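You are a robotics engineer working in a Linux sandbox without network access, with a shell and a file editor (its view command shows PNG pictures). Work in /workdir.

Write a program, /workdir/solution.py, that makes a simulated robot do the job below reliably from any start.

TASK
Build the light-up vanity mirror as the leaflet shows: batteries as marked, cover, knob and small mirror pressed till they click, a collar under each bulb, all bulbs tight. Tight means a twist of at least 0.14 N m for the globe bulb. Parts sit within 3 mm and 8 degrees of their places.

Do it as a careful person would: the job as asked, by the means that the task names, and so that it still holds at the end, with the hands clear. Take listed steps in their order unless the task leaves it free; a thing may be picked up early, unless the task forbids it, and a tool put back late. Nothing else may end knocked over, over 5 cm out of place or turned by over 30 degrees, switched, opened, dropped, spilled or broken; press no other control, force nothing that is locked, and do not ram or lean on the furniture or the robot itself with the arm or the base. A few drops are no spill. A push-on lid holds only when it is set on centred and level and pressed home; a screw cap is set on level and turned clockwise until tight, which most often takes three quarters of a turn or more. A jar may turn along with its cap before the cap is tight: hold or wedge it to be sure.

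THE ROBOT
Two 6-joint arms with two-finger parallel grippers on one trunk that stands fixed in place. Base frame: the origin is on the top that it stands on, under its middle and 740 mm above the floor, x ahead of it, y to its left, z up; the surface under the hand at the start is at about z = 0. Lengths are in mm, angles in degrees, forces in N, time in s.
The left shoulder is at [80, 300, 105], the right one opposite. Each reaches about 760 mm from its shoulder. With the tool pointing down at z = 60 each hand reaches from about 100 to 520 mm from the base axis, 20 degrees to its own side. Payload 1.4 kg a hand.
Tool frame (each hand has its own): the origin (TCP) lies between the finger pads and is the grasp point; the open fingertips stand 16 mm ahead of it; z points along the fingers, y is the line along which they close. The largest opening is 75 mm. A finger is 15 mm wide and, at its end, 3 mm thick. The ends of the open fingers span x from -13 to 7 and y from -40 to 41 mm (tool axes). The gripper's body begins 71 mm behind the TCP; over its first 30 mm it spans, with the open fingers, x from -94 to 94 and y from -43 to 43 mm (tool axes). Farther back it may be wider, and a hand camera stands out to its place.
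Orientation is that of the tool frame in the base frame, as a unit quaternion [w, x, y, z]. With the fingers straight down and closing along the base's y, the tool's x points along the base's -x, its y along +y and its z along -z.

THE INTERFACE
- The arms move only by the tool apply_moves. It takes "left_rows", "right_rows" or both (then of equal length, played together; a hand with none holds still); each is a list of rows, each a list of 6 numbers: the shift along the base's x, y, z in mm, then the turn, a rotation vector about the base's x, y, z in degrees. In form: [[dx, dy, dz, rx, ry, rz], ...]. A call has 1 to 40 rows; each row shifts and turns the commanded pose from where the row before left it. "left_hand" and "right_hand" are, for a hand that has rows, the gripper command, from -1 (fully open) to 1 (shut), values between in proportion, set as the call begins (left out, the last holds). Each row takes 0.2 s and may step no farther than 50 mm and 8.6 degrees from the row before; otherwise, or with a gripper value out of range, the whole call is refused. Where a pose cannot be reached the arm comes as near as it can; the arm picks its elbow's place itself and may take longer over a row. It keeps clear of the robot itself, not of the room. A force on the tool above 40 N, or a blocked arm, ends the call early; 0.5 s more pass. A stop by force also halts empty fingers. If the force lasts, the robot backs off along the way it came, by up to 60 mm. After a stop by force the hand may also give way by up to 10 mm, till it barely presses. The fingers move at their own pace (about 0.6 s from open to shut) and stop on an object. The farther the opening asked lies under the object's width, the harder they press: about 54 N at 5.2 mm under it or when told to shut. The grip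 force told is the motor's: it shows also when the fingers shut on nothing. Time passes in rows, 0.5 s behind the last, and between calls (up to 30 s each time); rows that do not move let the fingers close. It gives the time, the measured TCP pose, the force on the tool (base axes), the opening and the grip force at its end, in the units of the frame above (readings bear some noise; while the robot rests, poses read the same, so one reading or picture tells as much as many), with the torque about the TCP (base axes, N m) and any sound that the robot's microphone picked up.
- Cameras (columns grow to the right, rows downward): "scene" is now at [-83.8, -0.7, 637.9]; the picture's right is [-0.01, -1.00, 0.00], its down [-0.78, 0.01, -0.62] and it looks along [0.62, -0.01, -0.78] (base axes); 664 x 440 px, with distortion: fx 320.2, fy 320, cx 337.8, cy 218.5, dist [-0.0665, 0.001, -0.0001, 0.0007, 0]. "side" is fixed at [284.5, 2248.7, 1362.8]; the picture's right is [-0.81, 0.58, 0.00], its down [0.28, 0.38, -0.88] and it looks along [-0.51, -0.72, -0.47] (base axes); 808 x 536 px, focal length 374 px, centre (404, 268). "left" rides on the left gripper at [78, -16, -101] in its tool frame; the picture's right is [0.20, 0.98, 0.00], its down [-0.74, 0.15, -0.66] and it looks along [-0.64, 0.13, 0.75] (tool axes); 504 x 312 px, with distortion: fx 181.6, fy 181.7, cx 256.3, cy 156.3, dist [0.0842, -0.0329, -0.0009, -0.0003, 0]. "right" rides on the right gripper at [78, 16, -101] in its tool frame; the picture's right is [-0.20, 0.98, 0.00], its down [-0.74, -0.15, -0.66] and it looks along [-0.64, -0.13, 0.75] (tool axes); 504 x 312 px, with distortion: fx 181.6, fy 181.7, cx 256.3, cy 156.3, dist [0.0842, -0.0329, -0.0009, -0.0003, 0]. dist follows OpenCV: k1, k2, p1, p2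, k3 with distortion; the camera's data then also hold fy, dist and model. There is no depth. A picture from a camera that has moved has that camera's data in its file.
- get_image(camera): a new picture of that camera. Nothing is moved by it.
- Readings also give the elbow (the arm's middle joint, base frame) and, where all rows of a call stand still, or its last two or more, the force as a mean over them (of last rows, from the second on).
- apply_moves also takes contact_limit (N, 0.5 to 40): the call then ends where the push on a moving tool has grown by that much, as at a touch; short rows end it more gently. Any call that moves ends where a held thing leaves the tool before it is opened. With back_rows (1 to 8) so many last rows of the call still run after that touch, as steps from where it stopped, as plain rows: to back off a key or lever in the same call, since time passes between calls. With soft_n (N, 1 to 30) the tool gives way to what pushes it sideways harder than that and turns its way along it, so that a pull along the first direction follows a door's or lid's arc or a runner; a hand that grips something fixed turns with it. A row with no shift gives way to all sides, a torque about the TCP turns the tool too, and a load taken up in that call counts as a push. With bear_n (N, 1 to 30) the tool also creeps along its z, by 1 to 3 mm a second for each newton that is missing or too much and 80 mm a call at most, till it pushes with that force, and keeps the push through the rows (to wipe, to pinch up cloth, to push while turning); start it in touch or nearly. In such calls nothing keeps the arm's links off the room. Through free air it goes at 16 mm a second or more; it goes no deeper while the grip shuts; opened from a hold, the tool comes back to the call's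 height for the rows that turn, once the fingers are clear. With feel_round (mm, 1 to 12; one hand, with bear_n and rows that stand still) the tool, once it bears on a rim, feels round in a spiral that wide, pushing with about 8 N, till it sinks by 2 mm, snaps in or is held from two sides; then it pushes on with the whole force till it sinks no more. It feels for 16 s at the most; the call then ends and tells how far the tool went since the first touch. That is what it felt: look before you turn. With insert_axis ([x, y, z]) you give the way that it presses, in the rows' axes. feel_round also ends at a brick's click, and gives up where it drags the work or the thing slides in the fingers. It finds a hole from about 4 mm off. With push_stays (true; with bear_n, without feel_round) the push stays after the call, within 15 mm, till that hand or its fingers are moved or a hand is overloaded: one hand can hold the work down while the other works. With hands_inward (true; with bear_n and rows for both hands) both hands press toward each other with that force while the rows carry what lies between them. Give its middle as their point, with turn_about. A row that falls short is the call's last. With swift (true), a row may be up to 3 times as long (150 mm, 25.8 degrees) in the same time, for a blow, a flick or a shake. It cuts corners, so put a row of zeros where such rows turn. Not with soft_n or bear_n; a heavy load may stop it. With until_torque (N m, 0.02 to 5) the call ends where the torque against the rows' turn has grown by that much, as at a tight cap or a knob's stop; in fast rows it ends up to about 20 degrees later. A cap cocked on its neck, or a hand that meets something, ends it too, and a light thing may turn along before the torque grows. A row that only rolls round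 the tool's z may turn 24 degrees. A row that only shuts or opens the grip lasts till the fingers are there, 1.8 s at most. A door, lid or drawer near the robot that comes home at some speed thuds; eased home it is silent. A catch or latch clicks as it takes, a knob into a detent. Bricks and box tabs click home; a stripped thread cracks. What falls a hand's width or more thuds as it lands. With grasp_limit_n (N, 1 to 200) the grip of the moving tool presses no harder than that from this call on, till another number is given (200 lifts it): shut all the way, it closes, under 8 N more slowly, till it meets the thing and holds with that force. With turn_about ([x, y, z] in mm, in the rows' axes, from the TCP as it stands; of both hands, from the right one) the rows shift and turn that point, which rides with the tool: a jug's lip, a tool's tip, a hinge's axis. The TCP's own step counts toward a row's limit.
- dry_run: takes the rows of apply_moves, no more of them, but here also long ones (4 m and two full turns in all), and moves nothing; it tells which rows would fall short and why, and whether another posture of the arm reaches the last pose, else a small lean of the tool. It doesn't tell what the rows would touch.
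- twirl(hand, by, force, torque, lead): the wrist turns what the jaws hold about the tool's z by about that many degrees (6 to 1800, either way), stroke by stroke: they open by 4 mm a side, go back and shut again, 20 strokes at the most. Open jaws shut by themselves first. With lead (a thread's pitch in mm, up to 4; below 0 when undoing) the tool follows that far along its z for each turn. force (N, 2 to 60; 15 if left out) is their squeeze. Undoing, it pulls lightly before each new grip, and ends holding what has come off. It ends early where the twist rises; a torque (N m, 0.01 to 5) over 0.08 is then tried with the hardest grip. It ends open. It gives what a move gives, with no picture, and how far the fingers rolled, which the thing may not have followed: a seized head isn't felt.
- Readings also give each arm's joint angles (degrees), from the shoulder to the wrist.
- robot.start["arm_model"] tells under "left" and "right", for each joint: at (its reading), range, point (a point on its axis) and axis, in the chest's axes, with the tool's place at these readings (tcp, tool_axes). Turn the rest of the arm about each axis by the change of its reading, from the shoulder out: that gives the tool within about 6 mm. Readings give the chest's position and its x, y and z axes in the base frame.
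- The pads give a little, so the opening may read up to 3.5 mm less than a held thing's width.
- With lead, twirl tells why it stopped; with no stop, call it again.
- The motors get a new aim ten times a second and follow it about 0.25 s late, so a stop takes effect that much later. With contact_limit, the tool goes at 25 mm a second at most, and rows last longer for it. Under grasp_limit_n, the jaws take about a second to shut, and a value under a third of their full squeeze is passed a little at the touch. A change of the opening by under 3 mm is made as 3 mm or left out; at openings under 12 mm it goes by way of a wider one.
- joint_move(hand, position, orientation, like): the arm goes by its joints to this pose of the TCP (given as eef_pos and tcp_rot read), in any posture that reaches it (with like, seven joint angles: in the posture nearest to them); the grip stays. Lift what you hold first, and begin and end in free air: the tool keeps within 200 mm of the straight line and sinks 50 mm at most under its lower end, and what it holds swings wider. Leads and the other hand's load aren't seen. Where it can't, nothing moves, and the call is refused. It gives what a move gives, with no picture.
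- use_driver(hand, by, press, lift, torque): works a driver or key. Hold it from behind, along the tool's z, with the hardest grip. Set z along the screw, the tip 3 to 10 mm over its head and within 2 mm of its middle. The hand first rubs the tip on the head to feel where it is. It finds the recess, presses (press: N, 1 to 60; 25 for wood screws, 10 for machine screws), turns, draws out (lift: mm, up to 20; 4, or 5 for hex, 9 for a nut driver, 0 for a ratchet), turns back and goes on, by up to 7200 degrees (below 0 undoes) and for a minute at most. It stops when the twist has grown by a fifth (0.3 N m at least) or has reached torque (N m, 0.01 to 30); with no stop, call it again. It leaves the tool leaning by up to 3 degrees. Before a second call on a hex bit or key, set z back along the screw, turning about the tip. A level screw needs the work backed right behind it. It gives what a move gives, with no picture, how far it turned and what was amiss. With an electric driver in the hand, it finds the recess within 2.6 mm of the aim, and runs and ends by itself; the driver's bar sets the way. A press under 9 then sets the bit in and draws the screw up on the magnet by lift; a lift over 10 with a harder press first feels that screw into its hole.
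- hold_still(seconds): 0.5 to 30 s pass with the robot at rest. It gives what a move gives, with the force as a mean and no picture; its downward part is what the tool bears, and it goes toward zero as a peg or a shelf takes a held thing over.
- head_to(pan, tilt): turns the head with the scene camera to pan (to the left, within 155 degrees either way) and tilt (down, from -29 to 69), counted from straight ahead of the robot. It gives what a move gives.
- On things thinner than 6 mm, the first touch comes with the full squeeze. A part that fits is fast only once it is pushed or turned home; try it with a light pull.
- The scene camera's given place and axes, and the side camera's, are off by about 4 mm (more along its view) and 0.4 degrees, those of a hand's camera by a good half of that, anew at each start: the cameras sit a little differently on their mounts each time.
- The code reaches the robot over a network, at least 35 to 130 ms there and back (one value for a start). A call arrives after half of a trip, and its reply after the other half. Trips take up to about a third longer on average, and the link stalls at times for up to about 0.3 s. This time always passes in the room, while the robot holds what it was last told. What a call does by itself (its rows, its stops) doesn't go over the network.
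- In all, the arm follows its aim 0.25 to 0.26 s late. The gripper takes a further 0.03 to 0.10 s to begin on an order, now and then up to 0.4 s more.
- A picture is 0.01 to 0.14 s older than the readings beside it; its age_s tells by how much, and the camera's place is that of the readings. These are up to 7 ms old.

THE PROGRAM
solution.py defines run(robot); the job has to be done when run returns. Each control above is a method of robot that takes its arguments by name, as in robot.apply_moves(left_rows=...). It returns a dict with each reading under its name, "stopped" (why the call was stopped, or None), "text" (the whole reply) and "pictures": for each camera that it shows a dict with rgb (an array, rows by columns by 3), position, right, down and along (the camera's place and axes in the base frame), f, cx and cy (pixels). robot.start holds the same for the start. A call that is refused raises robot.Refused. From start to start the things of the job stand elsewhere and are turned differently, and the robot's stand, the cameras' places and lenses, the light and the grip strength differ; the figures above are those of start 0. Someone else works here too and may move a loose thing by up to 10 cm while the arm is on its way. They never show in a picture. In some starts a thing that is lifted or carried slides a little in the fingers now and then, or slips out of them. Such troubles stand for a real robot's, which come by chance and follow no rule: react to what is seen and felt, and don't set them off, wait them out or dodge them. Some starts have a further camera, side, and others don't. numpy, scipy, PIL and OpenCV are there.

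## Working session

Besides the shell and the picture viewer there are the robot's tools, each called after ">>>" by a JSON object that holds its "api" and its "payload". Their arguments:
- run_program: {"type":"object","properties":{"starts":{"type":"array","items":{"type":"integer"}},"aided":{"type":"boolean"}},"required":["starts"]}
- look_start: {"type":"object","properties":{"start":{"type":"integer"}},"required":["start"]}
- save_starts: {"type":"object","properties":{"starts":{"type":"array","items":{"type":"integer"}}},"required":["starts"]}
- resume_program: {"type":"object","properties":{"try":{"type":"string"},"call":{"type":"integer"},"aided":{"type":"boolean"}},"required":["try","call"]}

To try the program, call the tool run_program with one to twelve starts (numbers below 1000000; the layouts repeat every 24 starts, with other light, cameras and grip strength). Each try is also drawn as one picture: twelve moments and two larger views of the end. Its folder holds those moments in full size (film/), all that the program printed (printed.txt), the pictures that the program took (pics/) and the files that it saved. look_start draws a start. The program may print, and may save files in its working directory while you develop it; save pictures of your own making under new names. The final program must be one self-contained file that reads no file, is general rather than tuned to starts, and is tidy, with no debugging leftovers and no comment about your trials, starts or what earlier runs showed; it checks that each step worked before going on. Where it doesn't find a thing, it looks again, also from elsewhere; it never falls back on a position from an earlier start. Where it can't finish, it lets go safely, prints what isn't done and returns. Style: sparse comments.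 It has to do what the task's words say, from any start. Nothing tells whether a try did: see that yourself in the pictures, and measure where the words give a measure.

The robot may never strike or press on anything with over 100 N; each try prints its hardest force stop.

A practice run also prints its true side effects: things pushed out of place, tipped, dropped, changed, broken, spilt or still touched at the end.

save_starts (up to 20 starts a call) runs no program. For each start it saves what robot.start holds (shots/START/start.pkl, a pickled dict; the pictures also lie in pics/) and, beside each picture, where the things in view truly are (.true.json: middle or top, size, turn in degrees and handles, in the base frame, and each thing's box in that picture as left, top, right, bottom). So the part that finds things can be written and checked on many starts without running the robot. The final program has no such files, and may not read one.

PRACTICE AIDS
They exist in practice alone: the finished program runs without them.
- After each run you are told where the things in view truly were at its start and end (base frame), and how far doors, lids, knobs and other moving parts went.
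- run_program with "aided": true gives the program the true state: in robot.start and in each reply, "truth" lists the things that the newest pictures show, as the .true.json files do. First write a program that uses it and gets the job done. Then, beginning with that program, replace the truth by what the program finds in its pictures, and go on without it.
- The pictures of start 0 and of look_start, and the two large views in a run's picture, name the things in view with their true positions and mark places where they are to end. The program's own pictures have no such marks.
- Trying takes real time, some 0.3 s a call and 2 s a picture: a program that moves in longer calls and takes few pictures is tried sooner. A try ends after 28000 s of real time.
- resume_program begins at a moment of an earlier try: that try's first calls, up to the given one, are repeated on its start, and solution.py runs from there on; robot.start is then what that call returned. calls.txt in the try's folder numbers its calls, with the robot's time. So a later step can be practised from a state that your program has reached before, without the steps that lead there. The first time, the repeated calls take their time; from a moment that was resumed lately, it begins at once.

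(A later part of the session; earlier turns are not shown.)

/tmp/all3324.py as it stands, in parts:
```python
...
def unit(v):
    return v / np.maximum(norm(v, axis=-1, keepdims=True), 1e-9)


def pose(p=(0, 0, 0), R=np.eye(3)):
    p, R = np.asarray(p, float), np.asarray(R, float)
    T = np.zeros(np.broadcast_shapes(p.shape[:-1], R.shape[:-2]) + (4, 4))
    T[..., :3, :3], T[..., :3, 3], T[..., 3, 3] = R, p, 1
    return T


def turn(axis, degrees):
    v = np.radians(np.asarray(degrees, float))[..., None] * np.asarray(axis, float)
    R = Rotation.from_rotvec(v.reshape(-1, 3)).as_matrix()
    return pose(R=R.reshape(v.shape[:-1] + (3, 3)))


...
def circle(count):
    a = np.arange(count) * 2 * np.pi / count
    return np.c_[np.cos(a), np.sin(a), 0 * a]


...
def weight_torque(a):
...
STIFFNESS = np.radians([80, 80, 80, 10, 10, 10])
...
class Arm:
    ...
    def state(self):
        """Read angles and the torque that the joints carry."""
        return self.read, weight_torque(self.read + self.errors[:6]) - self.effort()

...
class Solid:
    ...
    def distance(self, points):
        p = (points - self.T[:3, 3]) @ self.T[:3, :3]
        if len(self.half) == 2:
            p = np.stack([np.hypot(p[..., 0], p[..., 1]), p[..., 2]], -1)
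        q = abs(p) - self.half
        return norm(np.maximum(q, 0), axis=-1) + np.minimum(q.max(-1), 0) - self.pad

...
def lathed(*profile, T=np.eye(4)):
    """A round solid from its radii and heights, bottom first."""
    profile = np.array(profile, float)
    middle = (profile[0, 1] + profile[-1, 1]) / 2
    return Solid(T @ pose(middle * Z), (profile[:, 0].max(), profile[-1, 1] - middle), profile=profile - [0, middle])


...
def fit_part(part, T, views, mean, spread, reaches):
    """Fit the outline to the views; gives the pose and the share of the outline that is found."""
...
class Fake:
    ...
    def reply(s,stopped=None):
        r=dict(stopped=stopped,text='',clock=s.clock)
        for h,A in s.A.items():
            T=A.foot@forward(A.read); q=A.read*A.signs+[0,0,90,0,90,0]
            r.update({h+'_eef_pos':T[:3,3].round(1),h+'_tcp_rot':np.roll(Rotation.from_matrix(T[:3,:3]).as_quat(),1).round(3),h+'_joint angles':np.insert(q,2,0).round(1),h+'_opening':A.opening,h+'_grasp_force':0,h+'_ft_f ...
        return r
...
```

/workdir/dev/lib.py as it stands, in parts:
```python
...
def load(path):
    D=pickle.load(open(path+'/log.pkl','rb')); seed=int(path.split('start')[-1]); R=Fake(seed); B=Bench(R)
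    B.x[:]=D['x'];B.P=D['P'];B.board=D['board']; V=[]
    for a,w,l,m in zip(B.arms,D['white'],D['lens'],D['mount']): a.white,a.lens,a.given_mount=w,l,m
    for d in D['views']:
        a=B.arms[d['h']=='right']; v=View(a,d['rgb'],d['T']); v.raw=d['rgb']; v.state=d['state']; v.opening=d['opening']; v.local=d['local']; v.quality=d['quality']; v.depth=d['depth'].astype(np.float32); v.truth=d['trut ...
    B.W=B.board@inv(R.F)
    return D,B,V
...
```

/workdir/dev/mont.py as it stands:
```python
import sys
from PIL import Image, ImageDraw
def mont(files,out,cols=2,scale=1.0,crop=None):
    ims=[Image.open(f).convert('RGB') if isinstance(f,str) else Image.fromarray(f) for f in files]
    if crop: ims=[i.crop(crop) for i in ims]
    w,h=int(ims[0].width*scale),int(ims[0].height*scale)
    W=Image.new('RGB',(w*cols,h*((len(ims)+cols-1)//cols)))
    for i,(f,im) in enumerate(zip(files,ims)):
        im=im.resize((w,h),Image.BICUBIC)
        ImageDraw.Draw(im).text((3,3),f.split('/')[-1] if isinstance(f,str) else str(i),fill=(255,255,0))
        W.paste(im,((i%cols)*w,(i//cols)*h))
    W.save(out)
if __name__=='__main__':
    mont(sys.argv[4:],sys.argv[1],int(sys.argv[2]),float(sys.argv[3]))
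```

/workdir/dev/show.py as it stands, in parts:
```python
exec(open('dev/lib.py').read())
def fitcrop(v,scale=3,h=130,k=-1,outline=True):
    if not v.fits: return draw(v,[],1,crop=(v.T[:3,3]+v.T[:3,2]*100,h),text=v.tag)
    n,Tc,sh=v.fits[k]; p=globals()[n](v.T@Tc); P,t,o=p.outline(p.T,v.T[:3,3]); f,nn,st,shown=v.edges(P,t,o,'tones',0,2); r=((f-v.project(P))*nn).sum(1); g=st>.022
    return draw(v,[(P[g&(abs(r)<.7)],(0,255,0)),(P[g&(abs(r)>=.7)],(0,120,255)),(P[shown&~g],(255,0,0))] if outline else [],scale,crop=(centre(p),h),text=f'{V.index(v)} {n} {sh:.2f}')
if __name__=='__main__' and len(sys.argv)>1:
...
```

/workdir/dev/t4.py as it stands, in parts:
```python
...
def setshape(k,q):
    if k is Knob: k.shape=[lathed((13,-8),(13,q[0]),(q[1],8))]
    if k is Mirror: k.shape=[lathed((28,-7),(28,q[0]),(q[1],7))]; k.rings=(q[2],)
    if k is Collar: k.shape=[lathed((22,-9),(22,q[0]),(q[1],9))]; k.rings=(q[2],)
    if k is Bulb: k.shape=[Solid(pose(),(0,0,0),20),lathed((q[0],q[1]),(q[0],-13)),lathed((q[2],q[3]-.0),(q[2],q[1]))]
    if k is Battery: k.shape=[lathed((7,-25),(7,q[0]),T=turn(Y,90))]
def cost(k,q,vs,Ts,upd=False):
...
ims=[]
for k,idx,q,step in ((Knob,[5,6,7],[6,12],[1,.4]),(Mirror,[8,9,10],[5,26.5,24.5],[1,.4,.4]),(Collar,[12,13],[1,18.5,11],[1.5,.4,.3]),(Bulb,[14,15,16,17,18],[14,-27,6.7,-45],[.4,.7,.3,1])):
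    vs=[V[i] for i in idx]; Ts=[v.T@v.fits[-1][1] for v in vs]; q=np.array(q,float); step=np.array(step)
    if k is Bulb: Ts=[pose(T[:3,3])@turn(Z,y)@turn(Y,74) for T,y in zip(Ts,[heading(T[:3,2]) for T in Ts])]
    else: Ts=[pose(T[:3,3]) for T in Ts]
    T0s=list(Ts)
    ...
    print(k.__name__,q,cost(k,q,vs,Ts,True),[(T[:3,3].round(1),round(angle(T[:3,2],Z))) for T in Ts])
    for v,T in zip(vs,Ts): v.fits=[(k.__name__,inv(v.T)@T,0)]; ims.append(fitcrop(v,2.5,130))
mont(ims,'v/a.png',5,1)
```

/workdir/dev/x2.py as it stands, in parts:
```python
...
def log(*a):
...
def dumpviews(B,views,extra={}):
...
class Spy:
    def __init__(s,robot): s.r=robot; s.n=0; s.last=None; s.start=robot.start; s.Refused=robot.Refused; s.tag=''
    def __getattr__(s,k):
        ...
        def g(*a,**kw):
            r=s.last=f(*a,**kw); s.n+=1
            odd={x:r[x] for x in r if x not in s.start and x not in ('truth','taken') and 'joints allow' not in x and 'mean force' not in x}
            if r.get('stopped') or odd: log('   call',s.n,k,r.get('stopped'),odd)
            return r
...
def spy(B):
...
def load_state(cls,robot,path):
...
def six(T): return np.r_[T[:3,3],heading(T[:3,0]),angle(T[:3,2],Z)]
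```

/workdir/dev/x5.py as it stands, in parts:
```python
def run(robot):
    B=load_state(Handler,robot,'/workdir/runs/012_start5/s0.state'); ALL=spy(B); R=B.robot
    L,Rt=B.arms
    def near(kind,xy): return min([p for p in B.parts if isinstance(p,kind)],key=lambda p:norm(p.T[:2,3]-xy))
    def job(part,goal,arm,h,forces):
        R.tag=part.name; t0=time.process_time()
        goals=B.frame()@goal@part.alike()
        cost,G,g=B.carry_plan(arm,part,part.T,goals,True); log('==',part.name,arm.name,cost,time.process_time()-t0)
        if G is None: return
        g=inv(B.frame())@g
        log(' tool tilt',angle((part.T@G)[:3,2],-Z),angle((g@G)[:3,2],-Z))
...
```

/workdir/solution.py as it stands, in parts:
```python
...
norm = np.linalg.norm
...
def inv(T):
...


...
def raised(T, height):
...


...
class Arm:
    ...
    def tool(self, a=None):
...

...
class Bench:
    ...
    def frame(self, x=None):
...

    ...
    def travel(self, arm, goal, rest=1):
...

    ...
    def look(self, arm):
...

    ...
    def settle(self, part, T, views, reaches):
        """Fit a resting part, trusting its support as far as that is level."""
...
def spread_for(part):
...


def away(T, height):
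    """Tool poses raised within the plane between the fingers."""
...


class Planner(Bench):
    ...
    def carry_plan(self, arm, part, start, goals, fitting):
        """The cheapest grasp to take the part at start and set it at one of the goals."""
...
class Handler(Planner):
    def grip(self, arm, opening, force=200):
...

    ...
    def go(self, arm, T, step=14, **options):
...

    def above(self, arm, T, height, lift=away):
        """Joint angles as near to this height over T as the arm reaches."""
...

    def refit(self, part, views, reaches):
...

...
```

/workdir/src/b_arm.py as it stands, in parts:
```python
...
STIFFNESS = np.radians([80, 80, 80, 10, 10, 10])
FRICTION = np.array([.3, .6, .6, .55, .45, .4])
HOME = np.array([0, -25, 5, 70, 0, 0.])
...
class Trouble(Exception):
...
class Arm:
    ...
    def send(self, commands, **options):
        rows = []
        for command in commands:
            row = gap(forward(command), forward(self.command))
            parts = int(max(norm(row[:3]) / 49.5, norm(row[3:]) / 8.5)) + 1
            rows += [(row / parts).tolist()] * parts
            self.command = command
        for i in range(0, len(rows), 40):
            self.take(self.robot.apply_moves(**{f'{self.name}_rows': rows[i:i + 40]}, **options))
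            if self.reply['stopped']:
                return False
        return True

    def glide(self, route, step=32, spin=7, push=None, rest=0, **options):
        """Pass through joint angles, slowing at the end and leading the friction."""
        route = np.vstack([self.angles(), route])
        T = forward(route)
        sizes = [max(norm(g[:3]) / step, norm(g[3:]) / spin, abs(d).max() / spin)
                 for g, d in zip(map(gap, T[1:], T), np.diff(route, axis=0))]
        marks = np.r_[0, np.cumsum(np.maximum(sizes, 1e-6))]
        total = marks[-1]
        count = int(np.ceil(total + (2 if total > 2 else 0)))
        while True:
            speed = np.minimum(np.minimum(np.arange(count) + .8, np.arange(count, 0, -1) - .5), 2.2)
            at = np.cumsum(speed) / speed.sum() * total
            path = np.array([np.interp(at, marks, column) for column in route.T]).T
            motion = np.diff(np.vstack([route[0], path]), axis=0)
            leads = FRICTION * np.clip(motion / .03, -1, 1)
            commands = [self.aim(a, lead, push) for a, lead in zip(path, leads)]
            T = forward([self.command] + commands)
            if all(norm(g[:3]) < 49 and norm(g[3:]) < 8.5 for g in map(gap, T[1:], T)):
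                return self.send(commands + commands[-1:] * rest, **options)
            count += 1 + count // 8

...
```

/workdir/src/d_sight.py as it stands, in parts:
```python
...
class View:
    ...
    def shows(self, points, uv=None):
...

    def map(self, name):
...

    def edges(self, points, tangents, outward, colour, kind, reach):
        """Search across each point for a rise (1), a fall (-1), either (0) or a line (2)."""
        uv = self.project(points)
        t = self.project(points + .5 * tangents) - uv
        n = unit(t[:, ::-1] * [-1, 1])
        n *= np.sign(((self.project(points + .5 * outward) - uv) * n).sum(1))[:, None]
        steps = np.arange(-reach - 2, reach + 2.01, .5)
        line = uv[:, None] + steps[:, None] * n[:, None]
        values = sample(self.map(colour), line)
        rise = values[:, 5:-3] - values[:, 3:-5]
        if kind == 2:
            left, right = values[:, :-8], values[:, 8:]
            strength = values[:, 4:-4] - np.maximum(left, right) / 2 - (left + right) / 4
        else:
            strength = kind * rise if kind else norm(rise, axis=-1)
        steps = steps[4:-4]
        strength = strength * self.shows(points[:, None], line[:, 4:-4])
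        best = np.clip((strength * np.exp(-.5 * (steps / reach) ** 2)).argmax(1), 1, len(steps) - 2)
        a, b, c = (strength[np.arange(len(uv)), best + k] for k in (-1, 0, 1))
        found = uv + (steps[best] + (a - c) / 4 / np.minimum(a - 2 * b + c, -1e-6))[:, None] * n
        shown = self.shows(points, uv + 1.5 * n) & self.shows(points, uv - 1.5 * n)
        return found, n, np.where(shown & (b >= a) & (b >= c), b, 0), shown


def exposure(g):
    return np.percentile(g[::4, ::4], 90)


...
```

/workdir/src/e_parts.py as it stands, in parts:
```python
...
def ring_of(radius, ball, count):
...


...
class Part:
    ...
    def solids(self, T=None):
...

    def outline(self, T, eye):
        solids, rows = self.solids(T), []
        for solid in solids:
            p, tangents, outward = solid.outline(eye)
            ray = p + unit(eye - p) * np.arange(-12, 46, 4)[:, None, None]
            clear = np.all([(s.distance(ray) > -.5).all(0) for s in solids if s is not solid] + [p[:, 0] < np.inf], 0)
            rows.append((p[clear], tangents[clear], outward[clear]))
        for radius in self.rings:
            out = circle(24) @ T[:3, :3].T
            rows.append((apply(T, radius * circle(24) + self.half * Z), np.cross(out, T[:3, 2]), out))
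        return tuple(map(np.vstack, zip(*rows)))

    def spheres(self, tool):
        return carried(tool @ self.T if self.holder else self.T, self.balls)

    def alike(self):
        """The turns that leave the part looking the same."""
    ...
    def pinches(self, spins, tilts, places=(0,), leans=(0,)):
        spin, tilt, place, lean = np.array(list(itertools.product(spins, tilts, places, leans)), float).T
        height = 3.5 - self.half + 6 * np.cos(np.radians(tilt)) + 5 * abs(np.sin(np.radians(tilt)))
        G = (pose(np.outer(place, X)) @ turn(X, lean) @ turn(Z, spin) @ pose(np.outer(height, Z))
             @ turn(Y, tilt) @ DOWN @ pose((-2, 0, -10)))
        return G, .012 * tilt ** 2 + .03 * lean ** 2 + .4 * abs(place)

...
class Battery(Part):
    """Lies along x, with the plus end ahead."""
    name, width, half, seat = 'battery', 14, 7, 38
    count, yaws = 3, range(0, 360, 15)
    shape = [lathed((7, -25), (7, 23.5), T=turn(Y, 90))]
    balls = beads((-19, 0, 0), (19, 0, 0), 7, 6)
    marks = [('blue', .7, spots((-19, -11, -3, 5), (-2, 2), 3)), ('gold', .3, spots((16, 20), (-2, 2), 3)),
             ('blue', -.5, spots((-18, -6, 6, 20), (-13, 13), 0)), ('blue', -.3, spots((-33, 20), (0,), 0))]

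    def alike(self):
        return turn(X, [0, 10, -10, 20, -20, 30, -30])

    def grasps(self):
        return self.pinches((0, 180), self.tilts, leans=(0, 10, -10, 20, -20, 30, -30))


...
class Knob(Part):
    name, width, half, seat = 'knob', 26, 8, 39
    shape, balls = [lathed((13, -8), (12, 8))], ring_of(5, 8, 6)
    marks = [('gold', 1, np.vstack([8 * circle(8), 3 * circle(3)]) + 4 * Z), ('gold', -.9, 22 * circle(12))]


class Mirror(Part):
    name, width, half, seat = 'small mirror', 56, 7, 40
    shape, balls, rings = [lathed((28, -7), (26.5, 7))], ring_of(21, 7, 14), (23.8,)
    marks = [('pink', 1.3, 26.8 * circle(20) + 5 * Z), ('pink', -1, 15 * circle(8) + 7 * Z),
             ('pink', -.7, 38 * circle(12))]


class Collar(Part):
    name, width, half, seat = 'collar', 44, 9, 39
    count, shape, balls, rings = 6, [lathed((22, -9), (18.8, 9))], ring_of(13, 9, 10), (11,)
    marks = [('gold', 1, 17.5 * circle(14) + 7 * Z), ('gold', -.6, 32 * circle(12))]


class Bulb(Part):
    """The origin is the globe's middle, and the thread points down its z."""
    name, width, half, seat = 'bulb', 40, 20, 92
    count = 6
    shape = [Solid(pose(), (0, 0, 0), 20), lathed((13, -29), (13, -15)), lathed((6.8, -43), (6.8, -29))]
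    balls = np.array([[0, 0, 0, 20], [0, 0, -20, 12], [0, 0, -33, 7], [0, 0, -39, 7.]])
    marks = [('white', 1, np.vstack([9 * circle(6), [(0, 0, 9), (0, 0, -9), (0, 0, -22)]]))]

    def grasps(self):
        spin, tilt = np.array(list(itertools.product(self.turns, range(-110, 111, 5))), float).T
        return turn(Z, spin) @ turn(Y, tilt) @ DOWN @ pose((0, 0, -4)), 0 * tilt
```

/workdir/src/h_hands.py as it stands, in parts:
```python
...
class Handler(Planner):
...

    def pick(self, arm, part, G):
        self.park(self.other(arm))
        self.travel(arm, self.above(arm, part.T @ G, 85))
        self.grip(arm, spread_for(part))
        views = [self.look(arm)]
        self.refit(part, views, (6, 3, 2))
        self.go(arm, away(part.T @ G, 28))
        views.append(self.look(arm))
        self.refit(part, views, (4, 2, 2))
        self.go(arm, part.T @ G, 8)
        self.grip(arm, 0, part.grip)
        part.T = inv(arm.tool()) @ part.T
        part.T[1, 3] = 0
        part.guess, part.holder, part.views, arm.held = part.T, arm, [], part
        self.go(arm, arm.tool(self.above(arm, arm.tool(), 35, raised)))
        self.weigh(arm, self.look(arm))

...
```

View /workdir/v/a.png

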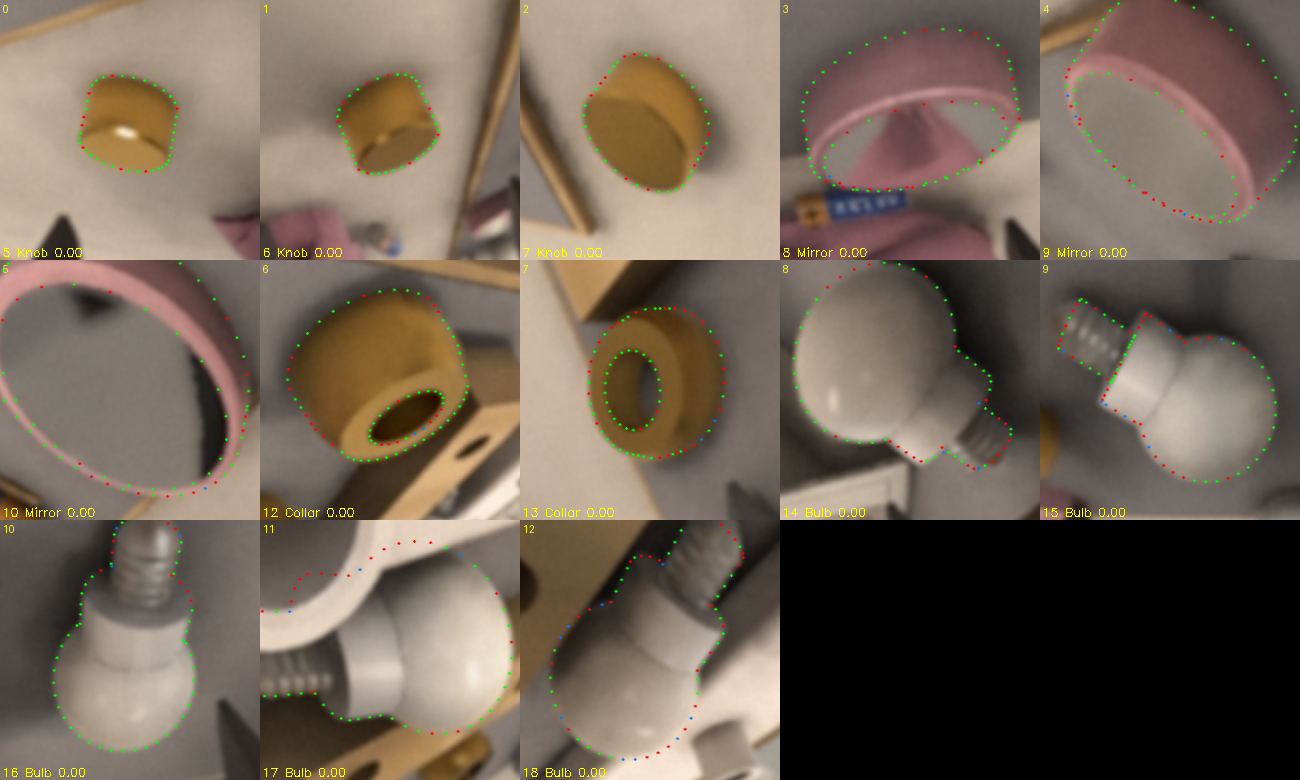

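```bash
cd /workdir && python - <<'EOF'
s=open('src/d_sight.py').read()
old=s[s.index("        best = np.clip((strength * np.exp"):s.index("def exposure")]
new='''        inner = strength[:, 1:-1]
        crest = inner * (inner >= strength[:, :-2]) * (inner >= strength[:, 2:])
        best = (crest * np.exp(-.5 * (steps[1:-1] / reach) ** 2)).argmax(1) + 1
        a, b, c = (strength[np.arange(len(uv)), best + k] for k in (-1, 0, 1))
        found = uv + (steps[best] + (a - c) / 4 / np.minimum(a - 2 * b + c, -1e-6))[:, None] * n
        shown = self.shows(points, uv + 1.5 * n) & self.shows(points, uv - 1.5 * n)
        return found, n, np.where(shown & (b >= a) & (b >= c), b, 0), shown


'''
s=s.replace(old,new); open('src/d_sight.py','w').write(s)
s=open('src/e_parts.py').read()
old=s[s.index("        solids, rows = self.solids(T), []"):s.index("    def spheres")]
new='''        solids, rows = self.solids(T), []
        for solid in solids:
            p, tangents, outward = solid.outline(eye)
            ray = p + unit(eye - p) * np.arange(-12, 46, 4)[:, None, None]
            clear = np.all([(s.distance(ray) > -.5).all(0) for s in solids if s is not solid] + [p[:, 0] < np.inf], 0)
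            rows.append((p[clear], tangents[clear], outward[clear]))
        out, axis = circle(24) @ solids[0].T[:3, :3].T, solids[0].T[:3, 2]
        for radius, height in self.rings:
            p = T[:3, 3] + radius * out + height * axis
            ray = p + unit(eye - p) * np.arange(3, 40, 4)[:, None, None]
            clear = np.all([(s.distance(ray) > .6).all(0) for s in solids], 0)
            rows.append((p[clear], np.cross(out, axis)[clear], unit(out + axis * np.sign(height))[clear]))
        return tuple(map(np.vstack, zip(*rows)))

'''
s=s.replace(old,new)
s=s.replace("[lathed((13, -8), (12, 8))]","[lathed((13, -8), (13, 7), (12, 8))]")
s=s.replace("[lathed((28, -7), (26.5, 7))], ring_of(21, 7, 14), (23.8,)","[lathed((28, -7), (28, 5.5), (26.3, 7))], ring_of(21, 7, 14), [(24.5, 7)]")
s=s.replace("[lathed((22, -9), (18.8, 9))], ring_of(13, 9, 10), (11,)","[lathed((22, -9), (22, .5), (19.2, 9))], ring_of(13, 9, 10), [(11.4, 9)]")
s=s.replace("lathed((13, -29), (13, -15)), lathed((6.8, -43), (6.8, -29))]","lathed((13, -28), (13, -14)), lathed((6.8, -44), (6.8, -28))]")
s=s.replace("    shape = [lathed((7, -25), (7, 23.5), T=turn(Y, 90))]","    shape, rings = [lathed((7, -25), (7, 24), T=turn(Y, 90))], [(7, -23), (7, 11), (7, 22)]")
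open('src/e_parts.py','w').write(s)
s=open('dev/t4.py').read()
s=s.replace("k.rings=(q[2],)\n    if k is Collar","k.rings=[(q[2],7)]\n    if k is Collar").replace("k.rings=(q[2],)","k.rings=[(q[2],9)]")
s=s.replace("k.shape=[lathed((7,-25),(7,q[0]),T=turn(Y,90))]","k.shape=[lathed((7,-25),(7,q[0]),T=turn(Y,90))]; k.rings=[(7,q[1]),(7,q[2]),(7,q[3])]")
s=s.replace("for k,idx,q,step in (","for k,idx,q,step in ((Battery,[0,1,2,3,4],[24,-23,11,22],[.6]*4),")
s=s.replace("    else: Ts=[pose(T[:3,3]) for T in Ts]","    elif k is Battery: Ts=[pose(T[:3,3])@turn(Z,-90) for T in Ts]; setshape(k,q); Ts=[fit_part(k(T),T,[v],T,(4,4,2,1,1,3),(8,6,4,3))[0] for v,T in zip(vs,Ts)]\n    else: Ts=[pose(T[:3,3]) for T in Ts]")
s=s.replace("ims.append(fitcrop(v,2.5,130))","ims+=[fitcrop(v,4,160)] if k is Battery else []")
open('dev/t4.py','w').write(s)
EOF
python dev/t4.py
```

```text
Battery [ 23.18 -25.23  10.42  23.2 ] 0.19914549162917577 [(array([ 310.5, -375. ,   15.2]), 1), (array([ 309.7, -375.4,   15.8]), 1), (array([ 308.3, -374.7,   14.2]), 1), (array([ 315.3, -375.3,   13.6]), 0), (array([ 310.4, -376.1,   17.5]), 2)]
Knob [8.   8.83] 0.04086590325173131 [(array([ 228.8, -459.8,    6.3]), 0), (array([ 235.7, -457.3,    6.4]), 0), (array([ 230.2, -454.5,    5.5]), 0)]
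Mirror [ 5.84 24.13 24.5 ] 0.1766219685747343 [(array([ 386.1, -394.7,   16.3]), 1), (array([ 386.1, -394.6,   16.7]), 0), (array([ 385. , -394.8,   15.8]), 1)]
Collar [ 2.68 19.3  11.41] 0.1512063883346386 [(array([ 216.5, -262.9,   16.1]), 1), (array([ 210.5, -263.4,   14. ]), 0)]
Bulb [ 13.25 -27.25   6.92 -42.  ] 0.2672021760621892 [(array([ 480.9, -260.8,   30.2]), 71), (array([ 482. , -261.3,   28.4]), 71), (array([ 481.7, -260.6,   29.5]), 76), (array([ 336.1, -175.4,   29.4]), 80), (array([ 337.8, -177.5,   29.1]), 77)]
```

View /workdir/v/a.png

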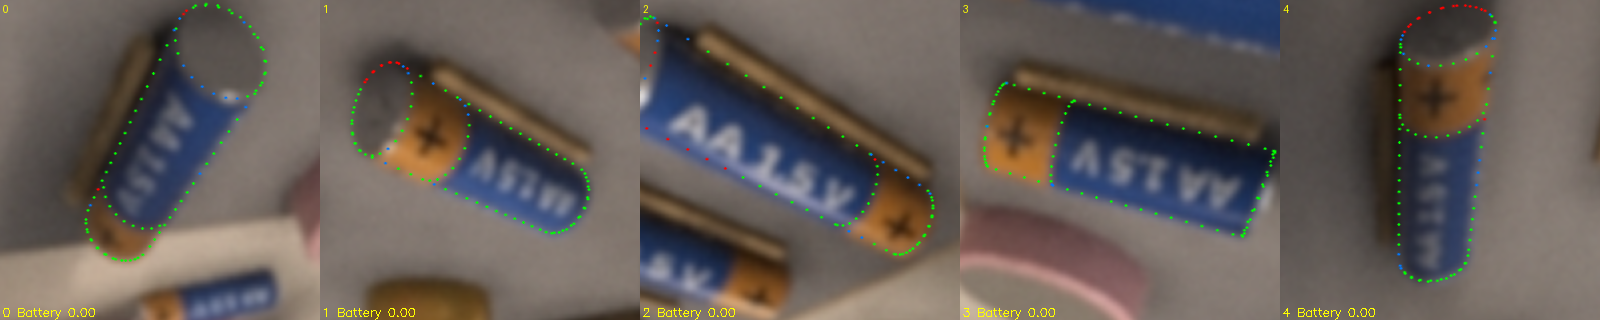

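```bash
cd /workdir && python - <<'EOF'
s=open('src/e_parts.py').read()
s=s.replace("[lathed((13, -8), (13, 7), (12, 8))]","[lathed((13, -8), (13, 8))]")
s=s.replace("(28, 5.5), (26.3, 7))]","(28, 5.6), (25, 7))]")
s=s.replace("(22, .5), (19.2, 9))]","(22, 2.3), (19.3, 9))]")
s=s.replace("lathed((13, -28), (13, -14)), lathed((6.8, -44), (6.8, -28))]","lathed((13.2, -27.5), (13.2, -14)), lathed((6.9, -43), (6.9, -27.5))]")
s=s.replace("[lathed((7, -25), (7, 24), T=turn(Y, 90))], [(7, -23), (7, 11), (7, 22)]","[lathed((7, -24.6), (7, 23.8), T=turn(Y, 90))], [(7, -24.6), (7, 11), (7, 23.8)]")
open('src/e_parts.py','w').write(s)
EOF
cat > dev/x6.py <<'EOF'
def run(robot):
    B=load_state(Handler,robot,'/workdir/runs/012_start5/s0.state'); ALL=spy(B); R=B.robot
    L,arm=B.arms
    def near(kind,xy): return min([p for p in B.parts if isinstance(p,kind)],key=lambda p:norm(p.T[:2,3]-xy))
    try:
      for xy in ((310,-375),(264,-374)):
        part=near(Battery,xy); cost,G,g=B.carry_plan(arm,part,part.T,B.frame()@pose((-100,-28,38))@turn(Z,[-90]),True)
        B.travel(arm,B.above(arm,part.T@G,85)); B.grip(arm,34); views=[B.look(arm)]; log(B.refit(part,views,(6,3,2)),six(part.T))
        B.go(arm,away(part.T@G,28)); views.append(B.look(arm)); log(B.refit(part,views,(6,3,2)),six(part.T))
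        for dz in (6,4,2,0,-2,-4):
            B.go(arm,raised(part.T@G,dz),8); t0=arm.tool(); B.grip(arm,0,8)
            log(dz,'tip-centre',(inv(part.T)@t0@pose((2,0,16)))[:3,3],'tip z',(t0@pose((2,0,16)))[2,3],'opening',arm.opening,arm.reply['right_grasp_force'],arm.reply['right_ft_force'])
            if dz in (4,0,-4): v=B.look(arm); B.settle(part,part.T,[v],(3,2))
            B.grip(arm,34)
        B.go(arm,away(part.T@G,28))
    except Exception: print(traceback.format_exc()[-600:])
    dumpviews(B,ALL)
EOF
cat src/[a-z]_*.py dev/x2.py dev/x6.py > solution.py; python -c "import solution"
```

```text
(no output)
```

>>> {"api": "resume_program", "payload": {"try": "012_start5", "call": 65}}

```text
start 5: the program ran to its end; ended at 237 s after 54 calls; force stops 0; side effects: none; picture: runs/015_start5/film.png
truly, at the start (base frame, mm): bulb collar middle [335.0, 338.0, 17.0], turned -90.0 degrees; bulb collar middle [420.0, 338.0, 17.0], turned -90.0 degrees; bulb collar middle [230.0, -264.0, 17.0], turned 2.0 degrees; bulb collar middle [315.0, -282.0, 17.0], turned -108.0 degrees; bulb collar middle [420.0, -298.0, 17.0], turned -90.0 degrees; globe bulb middle [250.0, 260.0, 44.0], turned -90.0 degrees; globe bulb middle [508.0, 319.0, 25.0], turned 57.0 degrees; globe bulb middle [417.0, 216.0, 32.0], turned -150.0 degrees; globe bulb middle [342.0, -175.0, 25.0], turned 177.0 degrees; globe bulb middle [488.0, -252.0, 25.0], turned 149.0 degrees; globe bulb middle [546.0, -388.0, 25.0], turned -91.0 degrees; battery middle [385.0, -471.0, 7.0], turned -174.0 degrees; battery middle [281.0, -373.0, 15.0], turned -90.0 degrees; battery middle [327.0, -373.0, 15.0], turned -90.0 degrees; battery cover middle [368.0, 436.0,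 18.0], turned -154.0 degrees; magnifying mirror middle [403.0, -393.0, 15.0], turned 10.0 degrees
truly, at the end (base frame, mm): bulb collar middle [181.0, 406.0, 13.0], turned -92.0 degrees; bulb collar middle [335.0, 338.0, 17.0], turned -90.0 degrees; bulb collar middle [420.0, 338.0, 17.0], turned -90.0 degrees; bulb collar middle [230.0, -264.0, 17.0], turned 2.0 degrees; bulb collar middle [315.0, -282.0, 17.0], turned -108.0 degrees; bulb collar middle [420.0, -298.0, 17.0], turned -90.0 degrees; globe bulb middle [250.0, 260.0, 44.0], turned -90.0 degrees; globe bulb middle [508.0, 319.0, 25.0], turned 57.0 degrees; globe bulb middle [417.0, 216.0, 32.0], turned -150.0 degrees; globe bulb middle [342.0, -175.0, 25.0], turned 177.0 degrees; globe bulb middle [488.0, -252.0, 25.0], turned 149.0 degrees; globe bulb middle [546.0, -388.0, 25.0], turned -91.0 degrees; battery middle [385.0, -471.0, 7.0], turned -174.0 degrees; battery middle [280.0, -373.0, 15.0], turned -90.0 degrees; battery middle [326.0, -373.0, 15.0], turned -89.0 degrees; battery cover middle [368.0, 436.0, 18.0], turned -154.0 degrees
```

```bash
cd /workdir && d=$(ls -d runs/* | tail -1); cat $d/printed.txt $d/log.txt; python dev/show.py $d "[1,2,3,4]" "h=150,scale=3,cols=4"
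```

```text
0.6396396396396397 [ 311.  -374.7   14.7  -89.3    1.5]
0.5727699530516432 [ 310.5 -375.2   16.9  -90.     1.9]
6 tip-centre [-0.3 -1.3  1.2] tip z 18.09443548664116 opening 13.3 6.5 [1.2, 1.0, 1.6]
4 tip-centre [0.1 0.  0.2] tip z 17.095226664033415 opening 0.0 43.2 [0.5, 0.1, -0.3]
2 tip-centre [ 0.6 -0.5 -3.6] tip z 13.332660005432015 opening 13.6 7.1 [0.1, 1.0, 2.5]
0 tip-centre [-1.2 -0.7 -3.3] tip z 13.61735728978518 opening 13.6 5.9 [0.4, -0.6, -0.4]
-2 tip-centre [ 0.  -0.5 -6.9] tip z 10.009732480466914 opening 20.9 10.6 [-0.2, 0.1, 1.5]
-4 tip-centre [-1.4 -0.4 -7.5] tip z 9.443266241707414 opening 20.9 11.5 [-0.3, -1.1, 0.5]
0.7567567567567568 [ 265.1 -375.3   15.1  -90.8    1. ]
0.6338028169014085 [ 264.6 -375.8   17.2  -90.5    2.5]
6 tip-centre [-0.9 -0.3  0.8] tip z 17.931815404068963 opening 13.3 7.8 [0.7, -0.6, 0.4]
4 tip-centre [-0.2  0.7 -0.1] tip z 17.06194960629549 opening 11.6 6.2 [-0.6, 1.3, -0.8]
2 tip-centre [-0.3 -1.1 -3.1] tip z 14.090805293755826 opening 13.6 10.3 [0.5, -0.9, 0.2]
0 tip-centre [ 0.2  0.6 -3.8] tip z 13.376165287794691 opening 13.6 6.0 [0.7, -0.5, 0.1]
-2 tip-centre [-1.1 -1.3 -7.2] tip z 9.99180914538254 opening 20.9 5.9 [0.0, -1.0, 0.7]
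-4 tip-centre [ 0.2 -1.6 -7.9] tip z 9.338872166577962 opening 20.9 10.4 [1.0, 1.0, 1.0]
```

View /workdir/v/a.png

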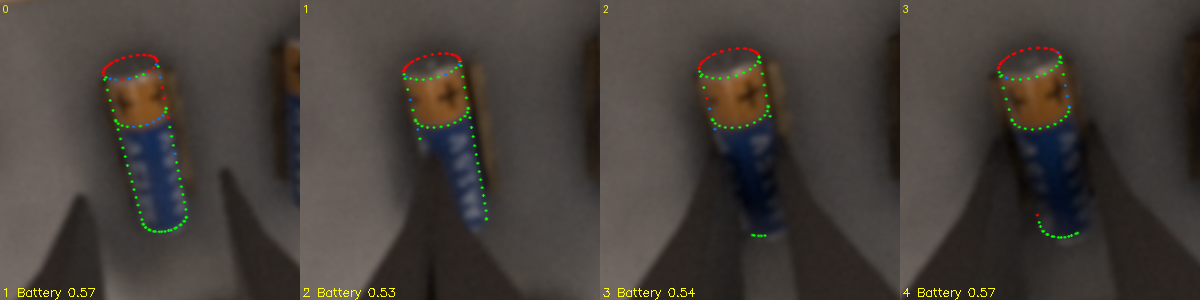

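```bash
cd /workdir && cat > dev/t5.py <<'EOF'
exec(open('dev/lib.py').read())
for path in ('runs/012_start5','runs/014_start5','runs/015_start5','runs/011_start2','runs/011_start18'):
    D,B,V=load(path)
    for h in ('left','right'):
        vs=[v for v in V if v.arm.name==h]
        if len(vs)<6: continue
        W=np.array([weight_torque(v.state[0]+v.arm.errors[:6]) for v in vs]); E=(W-np.array([v.state[1] for v in vs]))/STIFFNESS
        print(path,h,len(vs))
        for j in range(6):
            p,n=E[E[:,j]>0,j],E[E[:,j]<0,j]
            if j<3 or path.endswith('014_start5'): print('  j',j,'+ %.2f sd %.2f (%d)  - %.2f sd %.2f (%d)'%(p.mean() if len(p) else 0,p.std() if len(p) else 0,len(p),n.mean() if len(n) else 0,n.std() if len(n) else 0,len(n)))
        if path.endswith('014_start5') and h=='right':
            for j in (1,2): o=np.argsort(W[:,j]); print(np.c_[W[o,j],E[o,j]].T)
EOF
python dev/t5.py; grep -n "scatter\|dither" dev/*.py | head; cat dev/x1.py | head -32
```

```text
runs/012_start5 left 14
  j 0 + 0.37 sd 0.11 (10)  - -0.18 sd 0.05 (4)
  j 1 + 0.51 sd 0.20 (8)  - -0.54 sd 0.25 (6)
  j 2 + 0.54 sd 0.15 (8)  - -0.49 sd 0.22 (6)
runs/012_start5 right 14
  j 0 + 0.29 sd 0.08 (6)  - -0.32 sd 0.15 (8)
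  j 1 + 0.53 sd 0.20 (7)  - -0.36 sd 0.23 (7)
  j 2 + 0.45 sd 0.14 (6)  - -0.44 sd 0.20 (8)
runs/014_start5 right 27
  j 0 + 0.20 sd 0.12 (13)  - -0.23 sd 0.10 (14)
  j 1 + 0.68 sd 0.24 (20)  - -0.47 sd 0.21 (7)
  j 2 + 0.40 sd 0.17 (17)  - -0.70 sd 0.30 (10)
  j 3 + 0.72 sd 0.28 (9)  - -0.60 sd 0.21 (18)
  j 4 + 0.45 sd 0.15 (12)  - -0.52 sd 0.17 (15)
  j 5 + 0.51 sd 0.29 (16)  - -0.37 sd 0.20 (11)
[[ 1.13  1.39  1.61  1.76  1.93  2.17  2.76  2.77  3.87  3.99  4.41  4.5   4.81  4.94  5.16  6.09  6.1   6.33  6.34  6.71  7.24  7.31  8.06  8.1   8.3   9.46 11.02]
 [-0.35 -0.34 -0.26  0.49 -0.46  0.47 -0.65 -0.35  0.67  0.31  0.49  0.54  0.6   0.62  0.83  0.55  0.62  0.7   0.98  0.43  0.6   0.6   0.77  0.87 -0.9   1.19  1.27]]
[[ 3.03  4.29  4.34  4.5   4.67  4.74  4.81  4.82  4.88  4.89  4.91  4.97  5.14  5.21  5.23  5.3   5.34  5.37  5.4   5.66  5.79  5.82  5.91  6.    6.19  6.3   6.39]
 [ 0.23  0.27 -0.51  0.32 -0.6  -0.78 -1.38 -0.85  0.21  0.46  0.36 -0.62 -0.4  -1.    0.43 -0.36  0.15  0.16  0.51 -0.51  0.44  0.42  0.45  0.57  0.33  0.78  0.63]]
runs/015_start5 right 10
  j 0 + 0.21 sd 0.12 (3)  - -0.24 sd 0.15 (7)
  j 1 + 0.26 sd 0.15 (4)  - -0.52 sd 0.06 (6)
  j 2 + 0.32 sd 0.16 (5)  - -0.48 sd 0.14 (5)
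runs/011_start2 left 11
  j 0 + 0.21 sd 0.09 (5)  - -0.34 sd 0.10 (6)
  j 1 + 0.48 sd 0.32 (5)  - -0.74 sd 0.25 (6)
  j 2 + 0.44 sd 0.27 (8)  - -0.46 sd 0.29 (3)
runs/011_start2 right 14
  j 0 + 0.23 sd 0.18 (7)  - -0.28 sd 0.21 (7)
  j 1 + 0.45 sd 0.16 (9)  - -0.57 sd 0.21 (5)
  j 2 + 0.53 sd 0.14 (8)  - -0.55 sd 0.27 (6)
runs/011_start18 left 7
  j 0 + 0.04 sd 0.00 (1)  - -0.28 sd 0.16 (6)
  j 1 + 0.27 sd 0.00 (2)  - -0.31 sd 0.11 (5)
  j 2 + 0.54 sd 0.15 (4)  - -0.44 sd 0.10 (3)
dev/x1.py:23:                A.send([A.aim(a,FRICTION*s*(-1)**i) for i,s in enumerate(np.r_[np.repeat(np.linspace(2,.9,8),1),0])]);rec(A,'dither',a)
dev/x1.py:24:                A.send([A.aim(a,FRICTION*s*(-1)**(i//2)) for i,s in enumerate(np.r_[np.repeat(np.linspace(1.8,1,6),2),0])]);rec(A,'dither2',a)

import pickle
def run(robot):
    rng=np.random.default_rng(1); LOG=[]
    DOWN=pose(R=np.diag([-1.,1,-1]))
    arms=[Arm(robot,h,ERROR_MEAN.copy()) for h in ('left','right')]
    def rec(A,tag,tgt):
        r=A.reply; LOG.append(dict(tag=tag,h=A.name,tgt=tgt,cmd=A.command.copy(),read=A.read.copy(),true=A.angles(),F=r[A.name+'_ft_force'],M=r[A.name+'_wrist_torque'],clock=r['clock'],stop=r['stopped']))
    for A in arms:
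        A.glide([HOME])
    for A in arms:
        for k in range(12):
            while True:
                T=pose([rng.uniform(200,380),A.foot[1,3]+rng.uniform(-150,150),125])@turn(Z,rng.uniform(-90,90))@DOWN
                if min(A.margin(A.solve(T)),A.margin(A.solve(raised(T,30))))>4: break
            A.glide([A.solve(raised(T,30))]);rec(A,'far',A.solve(raised(T,30)))
            a=A.solve(T)
            A.glide(A.straight(T),step=8);rec(A,'near',a)
            if k%2:
                for i in range(4):
                    e=a-A.angles(); A.send([A.aim(a,FRICTION*np.where(abs(e)>.06,np.sign(e),0))]);rec(A,f'fix{i}',a)
            else:
                A.send([A.aim(a,FRICTION*s*(-1)**i) for i,s in enumerate(np.r_[np.repeat(np.linspace(2,.9,8),1),0])]);rec(A,'dither',a)
                A.send([A.aim(a,FRICTION*s*(-1)**(i//2)) for i,s in enumerate(np.r_[np.repeat(np.linspace(1.8,1,6),2),0])]);rec(A,'dither2',a)
            T=raised(T,-8);a=A.solve(T)
            A.glide(A.straight(T),step=2);rec(A,'down',a)
            A.send([A.command]*2);rec(A,'wait',a)
            A.send([A.aim(a)]*2);rec(A,'neutral',a)
        A.glide([HOME])
    pickle.dump(LOG,open('log.pkl','wb'))
```

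```bash
cd /workdir && cat > dev/t5.py <<'EOF'
exec(open('dev/lib.py').read())
L=pickle.load(open('runs/009_start5/log.pkl','rb'))
L=[l for l in L if l['h']=='right']
k=0
for a,b in zip(L,L[1:]):
    if 7<k<28: print(b['tag'].ljust(7),'dcmd',(b['cmd']-a['cmd'])[:4],'dread',(b['read']-a['read'])[:4],'c-r',(b['cmd']-b['read'])[:4])
    k+=1
for tag in ('far','near','down','wait','neutral','dither','dither2'):
    E=[];W=[];S=[]
    for s in (0,5,21):
        L=pickle.load(open(f'runs/009_start{s}/log.pkl','rb'))
        for a,b in zip(L,L[1:]):
            if b['tag']==tag and a['h']==b['h']: E.append(b['cmd']-b['read']); W.append(weight_torque(b['read'])); S.append(b['read']-a['read'])
    E,W,S=map(np.array,(E,W,S)); out=[]
    if tag in ('far','near','down'):
      for j in range(6):
        m=abs(S[:,j])>.3; A=np.c_[np.sign(S[m,j]),np.sign(S[m,j])*abs(W[m,j]),np.ones(m.sum()),W[m,j]] if j in(1,2) else np.c_[np.sign(S[m,j]),np.ones(m.sum())]
        if m.sum()>8: c=np.linalg.lstsq(A,E[m,j],rcond=None)[0]; out.append(f'{j}:{c.round(3)} {np.std(E[m,j]-A@c):.2f}')
      print(tag,*out)
    else: print(tag,'sd move',S.std(0),'sd c-r',E.std(0))
EOF
python dev/t5.py
```

```text
Traceback (most recent call last):
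  File "/workdir/dev/t5.py", line 2, in <module>
    L=pickle.load(open('runs/009_start5/log.pkl','rb'))
                  ~~~~^^^^^^^^^^^^^^^^^^^^^^^^^^^^^^^^
FileNotFoundError: [Errno 2] No such file or directory: 'runs/009_start5/log.pkl'
```

```bash
cd /workdir && ls runs/009_start*/ runs/010_start2 | head -40; find . -name "*.pkl" -not -path "./shots/*" | xargs ls -la | awk '{print $5,$9}'
```

```text
runs/009_start0/:
calls.txt
film
film.png
pics
printed.txt
solution.py

runs/009_start21/:
calls.txt
film
film.png
pics
printed.txt
solution.py

runs/009_start5/:
calls.txt
film
film.png
pics
printed.txt
solution.py

runs/010_start2:
calls.txt
film
film.png
log.pkl
pics
printed.txt
solution.py
8954432 ./runs/004_start0/log.pkl
9855826 ./runs/005_start21/log.pkl
13299748 ./runs/006_start0/log.pkl
13299748 ./runs/006_start21/log.pkl
13299748 ./runs/006_start4/log.pkl
13299790 ./runs/006_start5/log.pkl
4609242 ./runs/008_start10/log.pkl
71068 ./runs/010_start2/log.pkl
71068 ./runs/010_start7/log.pkl
8706641 ./runs/011_start18/log.pkl
19754452 ./runs/011_start2/log.pkl
22127114 ./runs/011_start5/log.pkl
22144297 ./runs/012_start5/log.pkl
1610014 ./runs/013_start5/log.pkl
23715605 ./runs/014_start5/log.pkl
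7903623 ./runs/015_start5/log.pkl
```

```bash
cd /workdir && sed -i "s#runs/009_start5#runs/010_start7#; s#for s in (0,5,21)#for s in (2,7)#; s#runs/009_start{s}#runs/010_start{s}#" dev/t5.py && python dev/t5.py
```

```text
fix0    dcmd [ 0.51  0.64 -1.28  0.  ] dread [ 0.42  0.   -0.05 -0.13] c-r [ 0.17  0.04 -0.75 -0.46]
fix1    dcmd [-0.88  0.    0.    1.33] dread [-0.37 -0.04 -0.01  0.36] c-r [-0.34  0.09 -0.73  0.51]
fix2    dcmd [ 0.44  0.64  0.   -0.65] dread [ 0.24  0.09  0.01 -0.28] c-r [-0.14  0.64 -0.74  0.14]
fix3    dcmd [-0.44 -0.64  0.    0.65] dread [-0.34 -0.04 -0.03  0.23] c-r [-0.24  0.04 -0.71  0.56]
down    dcmd [ 0.49  0.17  3.05 -3.15] dread [ 0.15  0.16  1.74 -1.9 ] c-r [ 0.09  0.05  0.6  -0.69]
wait    dcmd [0. 0. 0. 0.] dread [-0.02  0.03 -0.01  0.01] c-r [ 0.11  0.02  0.61 -0.7 ]
neutral dcmd [-0.06 -0.12 -0.64  0.69] dread [ 0.03 -0.02  0.01  0.07] c-r [ 0.02 -0.08 -0.04 -0.08]
far     dcmd [ 42.7   11.84 -21.27  10.06] dread [ 42.3   11.31 -20.79   9.53] c-r [ 0.43  0.46 -0.52  0.45]
near    dcmd [-0.27 -1.35  8.56 -8.22] dread [ 0.12 -0.45  7.82 -7.29] c-r [ 0.04 -0.44  0.23 -0.49]
dither  dcmd [-0.15  0.32 -0.64  0.69] dread [-0.3   0.47 -0.72  0.24] c-r [ 0.19 -0.58  0.31 -0.04]
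dither2 dcmd [0. 0. 0. 0.] dread [ 0.29 -0.29 -0.04  0.04] c-r [-0.1  -0.29  0.35 -0.08]
down    dcmd [-0.11 -0.24  2.42 -2.5 ] dread [-0.03 -0.16  2.45 -2.15] c-r [-0.19 -0.37  0.32 -0.43]
wait    dcmd [0. 0. 0. 0.] dread [-0.01 -0.01  0.02  0.01] c-r [-0.18 -0.36  0.31 -0.44]
neutral dcmd [ 0.12  0.27 -0.64  0.69] dread [0.02 0.   0.03 0.13] c-r [-0.08 -0.09 -0.37  0.12]
far     dcmd [  7.61 -20.63  11.73   9.68] dread [  7.01 -20.01  10.79   9.27] c-r [ 0.53 -0.7   0.57  0.53]
near    dcmd [-0.15 -0.12  7.17 -8.07] dread [ 0.46 -1.09  7.68 -6.96] c-r [-0.08  0.27  0.05 -0.59]
fix0    dcmd [-0.7   0.98 -1.28 -0.  ] dread [-0.5   0.94 -0.66 -0.1 ] c-r [-0.28  0.31 -0.57 -0.48]
fix1    dcmd [ 0.44 -1.28  0.64  1.33] dread [ 0.31 -0.74 -0.01  0.38] c-r [-0.15 -0.24  0.08  0.46]
fix2    dcmd [-0.44  1.28  0.64 -1.33] dread [-0.36  0.17  0.41 -0.44] c-r [-0.23  0.87  0.31 -0.42]
fix3    dcmd [ 0.88  0.   -1.28  1.33] dread [ 0.29  0.72 -0.6   0.76] c-r [ 0.35  0.16 -0.37  0.15]
far 0:[0.29 0.03] 0.19 1:[ 0.32  0.05 -0.26  0.01] 0.20 2:[-2.19  0.52 31.04 -6.02] 0.33 3:[0.32 0.32] 0.25 4:[-0.07  0.05] 0.18 5:[0.46 0.05] 0.20
near 0:[0.12 0.05] 0.23 1:[ 0.03  0.03 -0.04 -0.05] 0.33 2:[ 6.94 -1.29  6.94 -1.29] 0.23 3:[ 0.29 -0.29] 0.19 4:[ 0.31 -0.03] 0.18 5:[ 0.12 -0.04] 0.16
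down 0:[0.11 0.02] 0.19 2:[-3.43  0.71 -3.43  0.71] 0.20 3:[ 0.27 -0.27] 0.18 5:[0.04 0.08] 0.17
wait sd move [0.03 0.02 0.03 0.03 0.02 0.02] sd c-r [0.15 0.34 0.19 0.18 0.16 0.23]
neutral sd move [0.11 0.03 0.03 0.06 0.04 0.07] sd c-r [0.12 0.15 0.18 0.15 0.1  0.14]
dither sd move [0.23 0.27 0.39 0.29 0.12 0.27] sd c-r [0.17 0.2  0.24 0.19 0.11 0.25]
dither2 sd move [0.21 0.24 0.31 0.3  0.14 0.25] sd c-r [0.21 0.22 0.25 0.26 0.11 0.2 ]
```

```bash
cd /workdir && python - <<'EOF'
s=open('src/b_arm.py').read()
s=s.replace("FRICTION = np.array([.3, .6, .6, .55, .45, .4])","FRICTION = np.array([.26, .22, .22, .5, .4, .4])")
s=s.replace("leads = FRICTION * np.clip(motion / .03, -1, 1)","leads = (FRICTION + .05 * abs(weight_torque(path[-1]))) * np.clip(motion / .03, -1, 1)")
s=s.replace("""            if self.reply['stopped']:
                return False""","""            if self.reply['stopped']:
                self.command = self.read.copy()
                return False""")
open('src/b_arm.py','w').write(s)
s=open('src/h_hands.py').read()
s=s.replace("""        self.go(arm, part.T @ G, 8)
        self.grip(arm, 0, part.grip)
""","""        self.pinch(arm, part, part.T @ G)
""")
s=s.replace("""    def pick(self""","""    def pinch(self, arm, part, T):
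        \"\"\"Shut on the part, and not on the rails that it may lie between.\"\"\"
        for _ in range(5):
            self.go(arm, T, 8)
            self.grip(arm, 0, 8)
            extra = arm.opening - part.width
            if -1.2 < extra < 3:
                return self.grip(arm, 0, part.grip)
            self.grip(arm, spread_for(part))
            T = pose((*T[:2, 3], arm.tool()[2, 3] + (1.5 if extra > 0 else -2.5)), T[:3, :3])
        raise Trouble('no hold on the ' + part.name)

    def pick(self""")
open('src/h_hands.py','w').write(s)
s=open('src/e_parts.py').read()
s=s.replace("height = 3.5 - self.half","height = 2.8 - self.half")
open('src/e_parts.py','w').write(s)
s=open('dev/x2.py').read()
s=s.replace("            if r.get('stopped') or odd:","            if 'grasp_limit_n' in kw and s.verbose: log('     grip',[(r[h+'_opening'],r[h+'_grasp_force']) for h in ('left','right') if h+'_rows' in kw])\n            if r.get('stopped') or odd:").replace("s.tag=''","s.tag=''; s.verbose=False")
open('dev/x2.py','w').write(s)
EOF
sed -i 's/    L,Rt=B.arms/    L,Rt=B.arms; R.verbose=True/' dev/x5.py
cat src/[a-z]_*.py dev/x2.py dev/x5.py > solution.py; python -c "import solution"
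```

```text
(no output)
```

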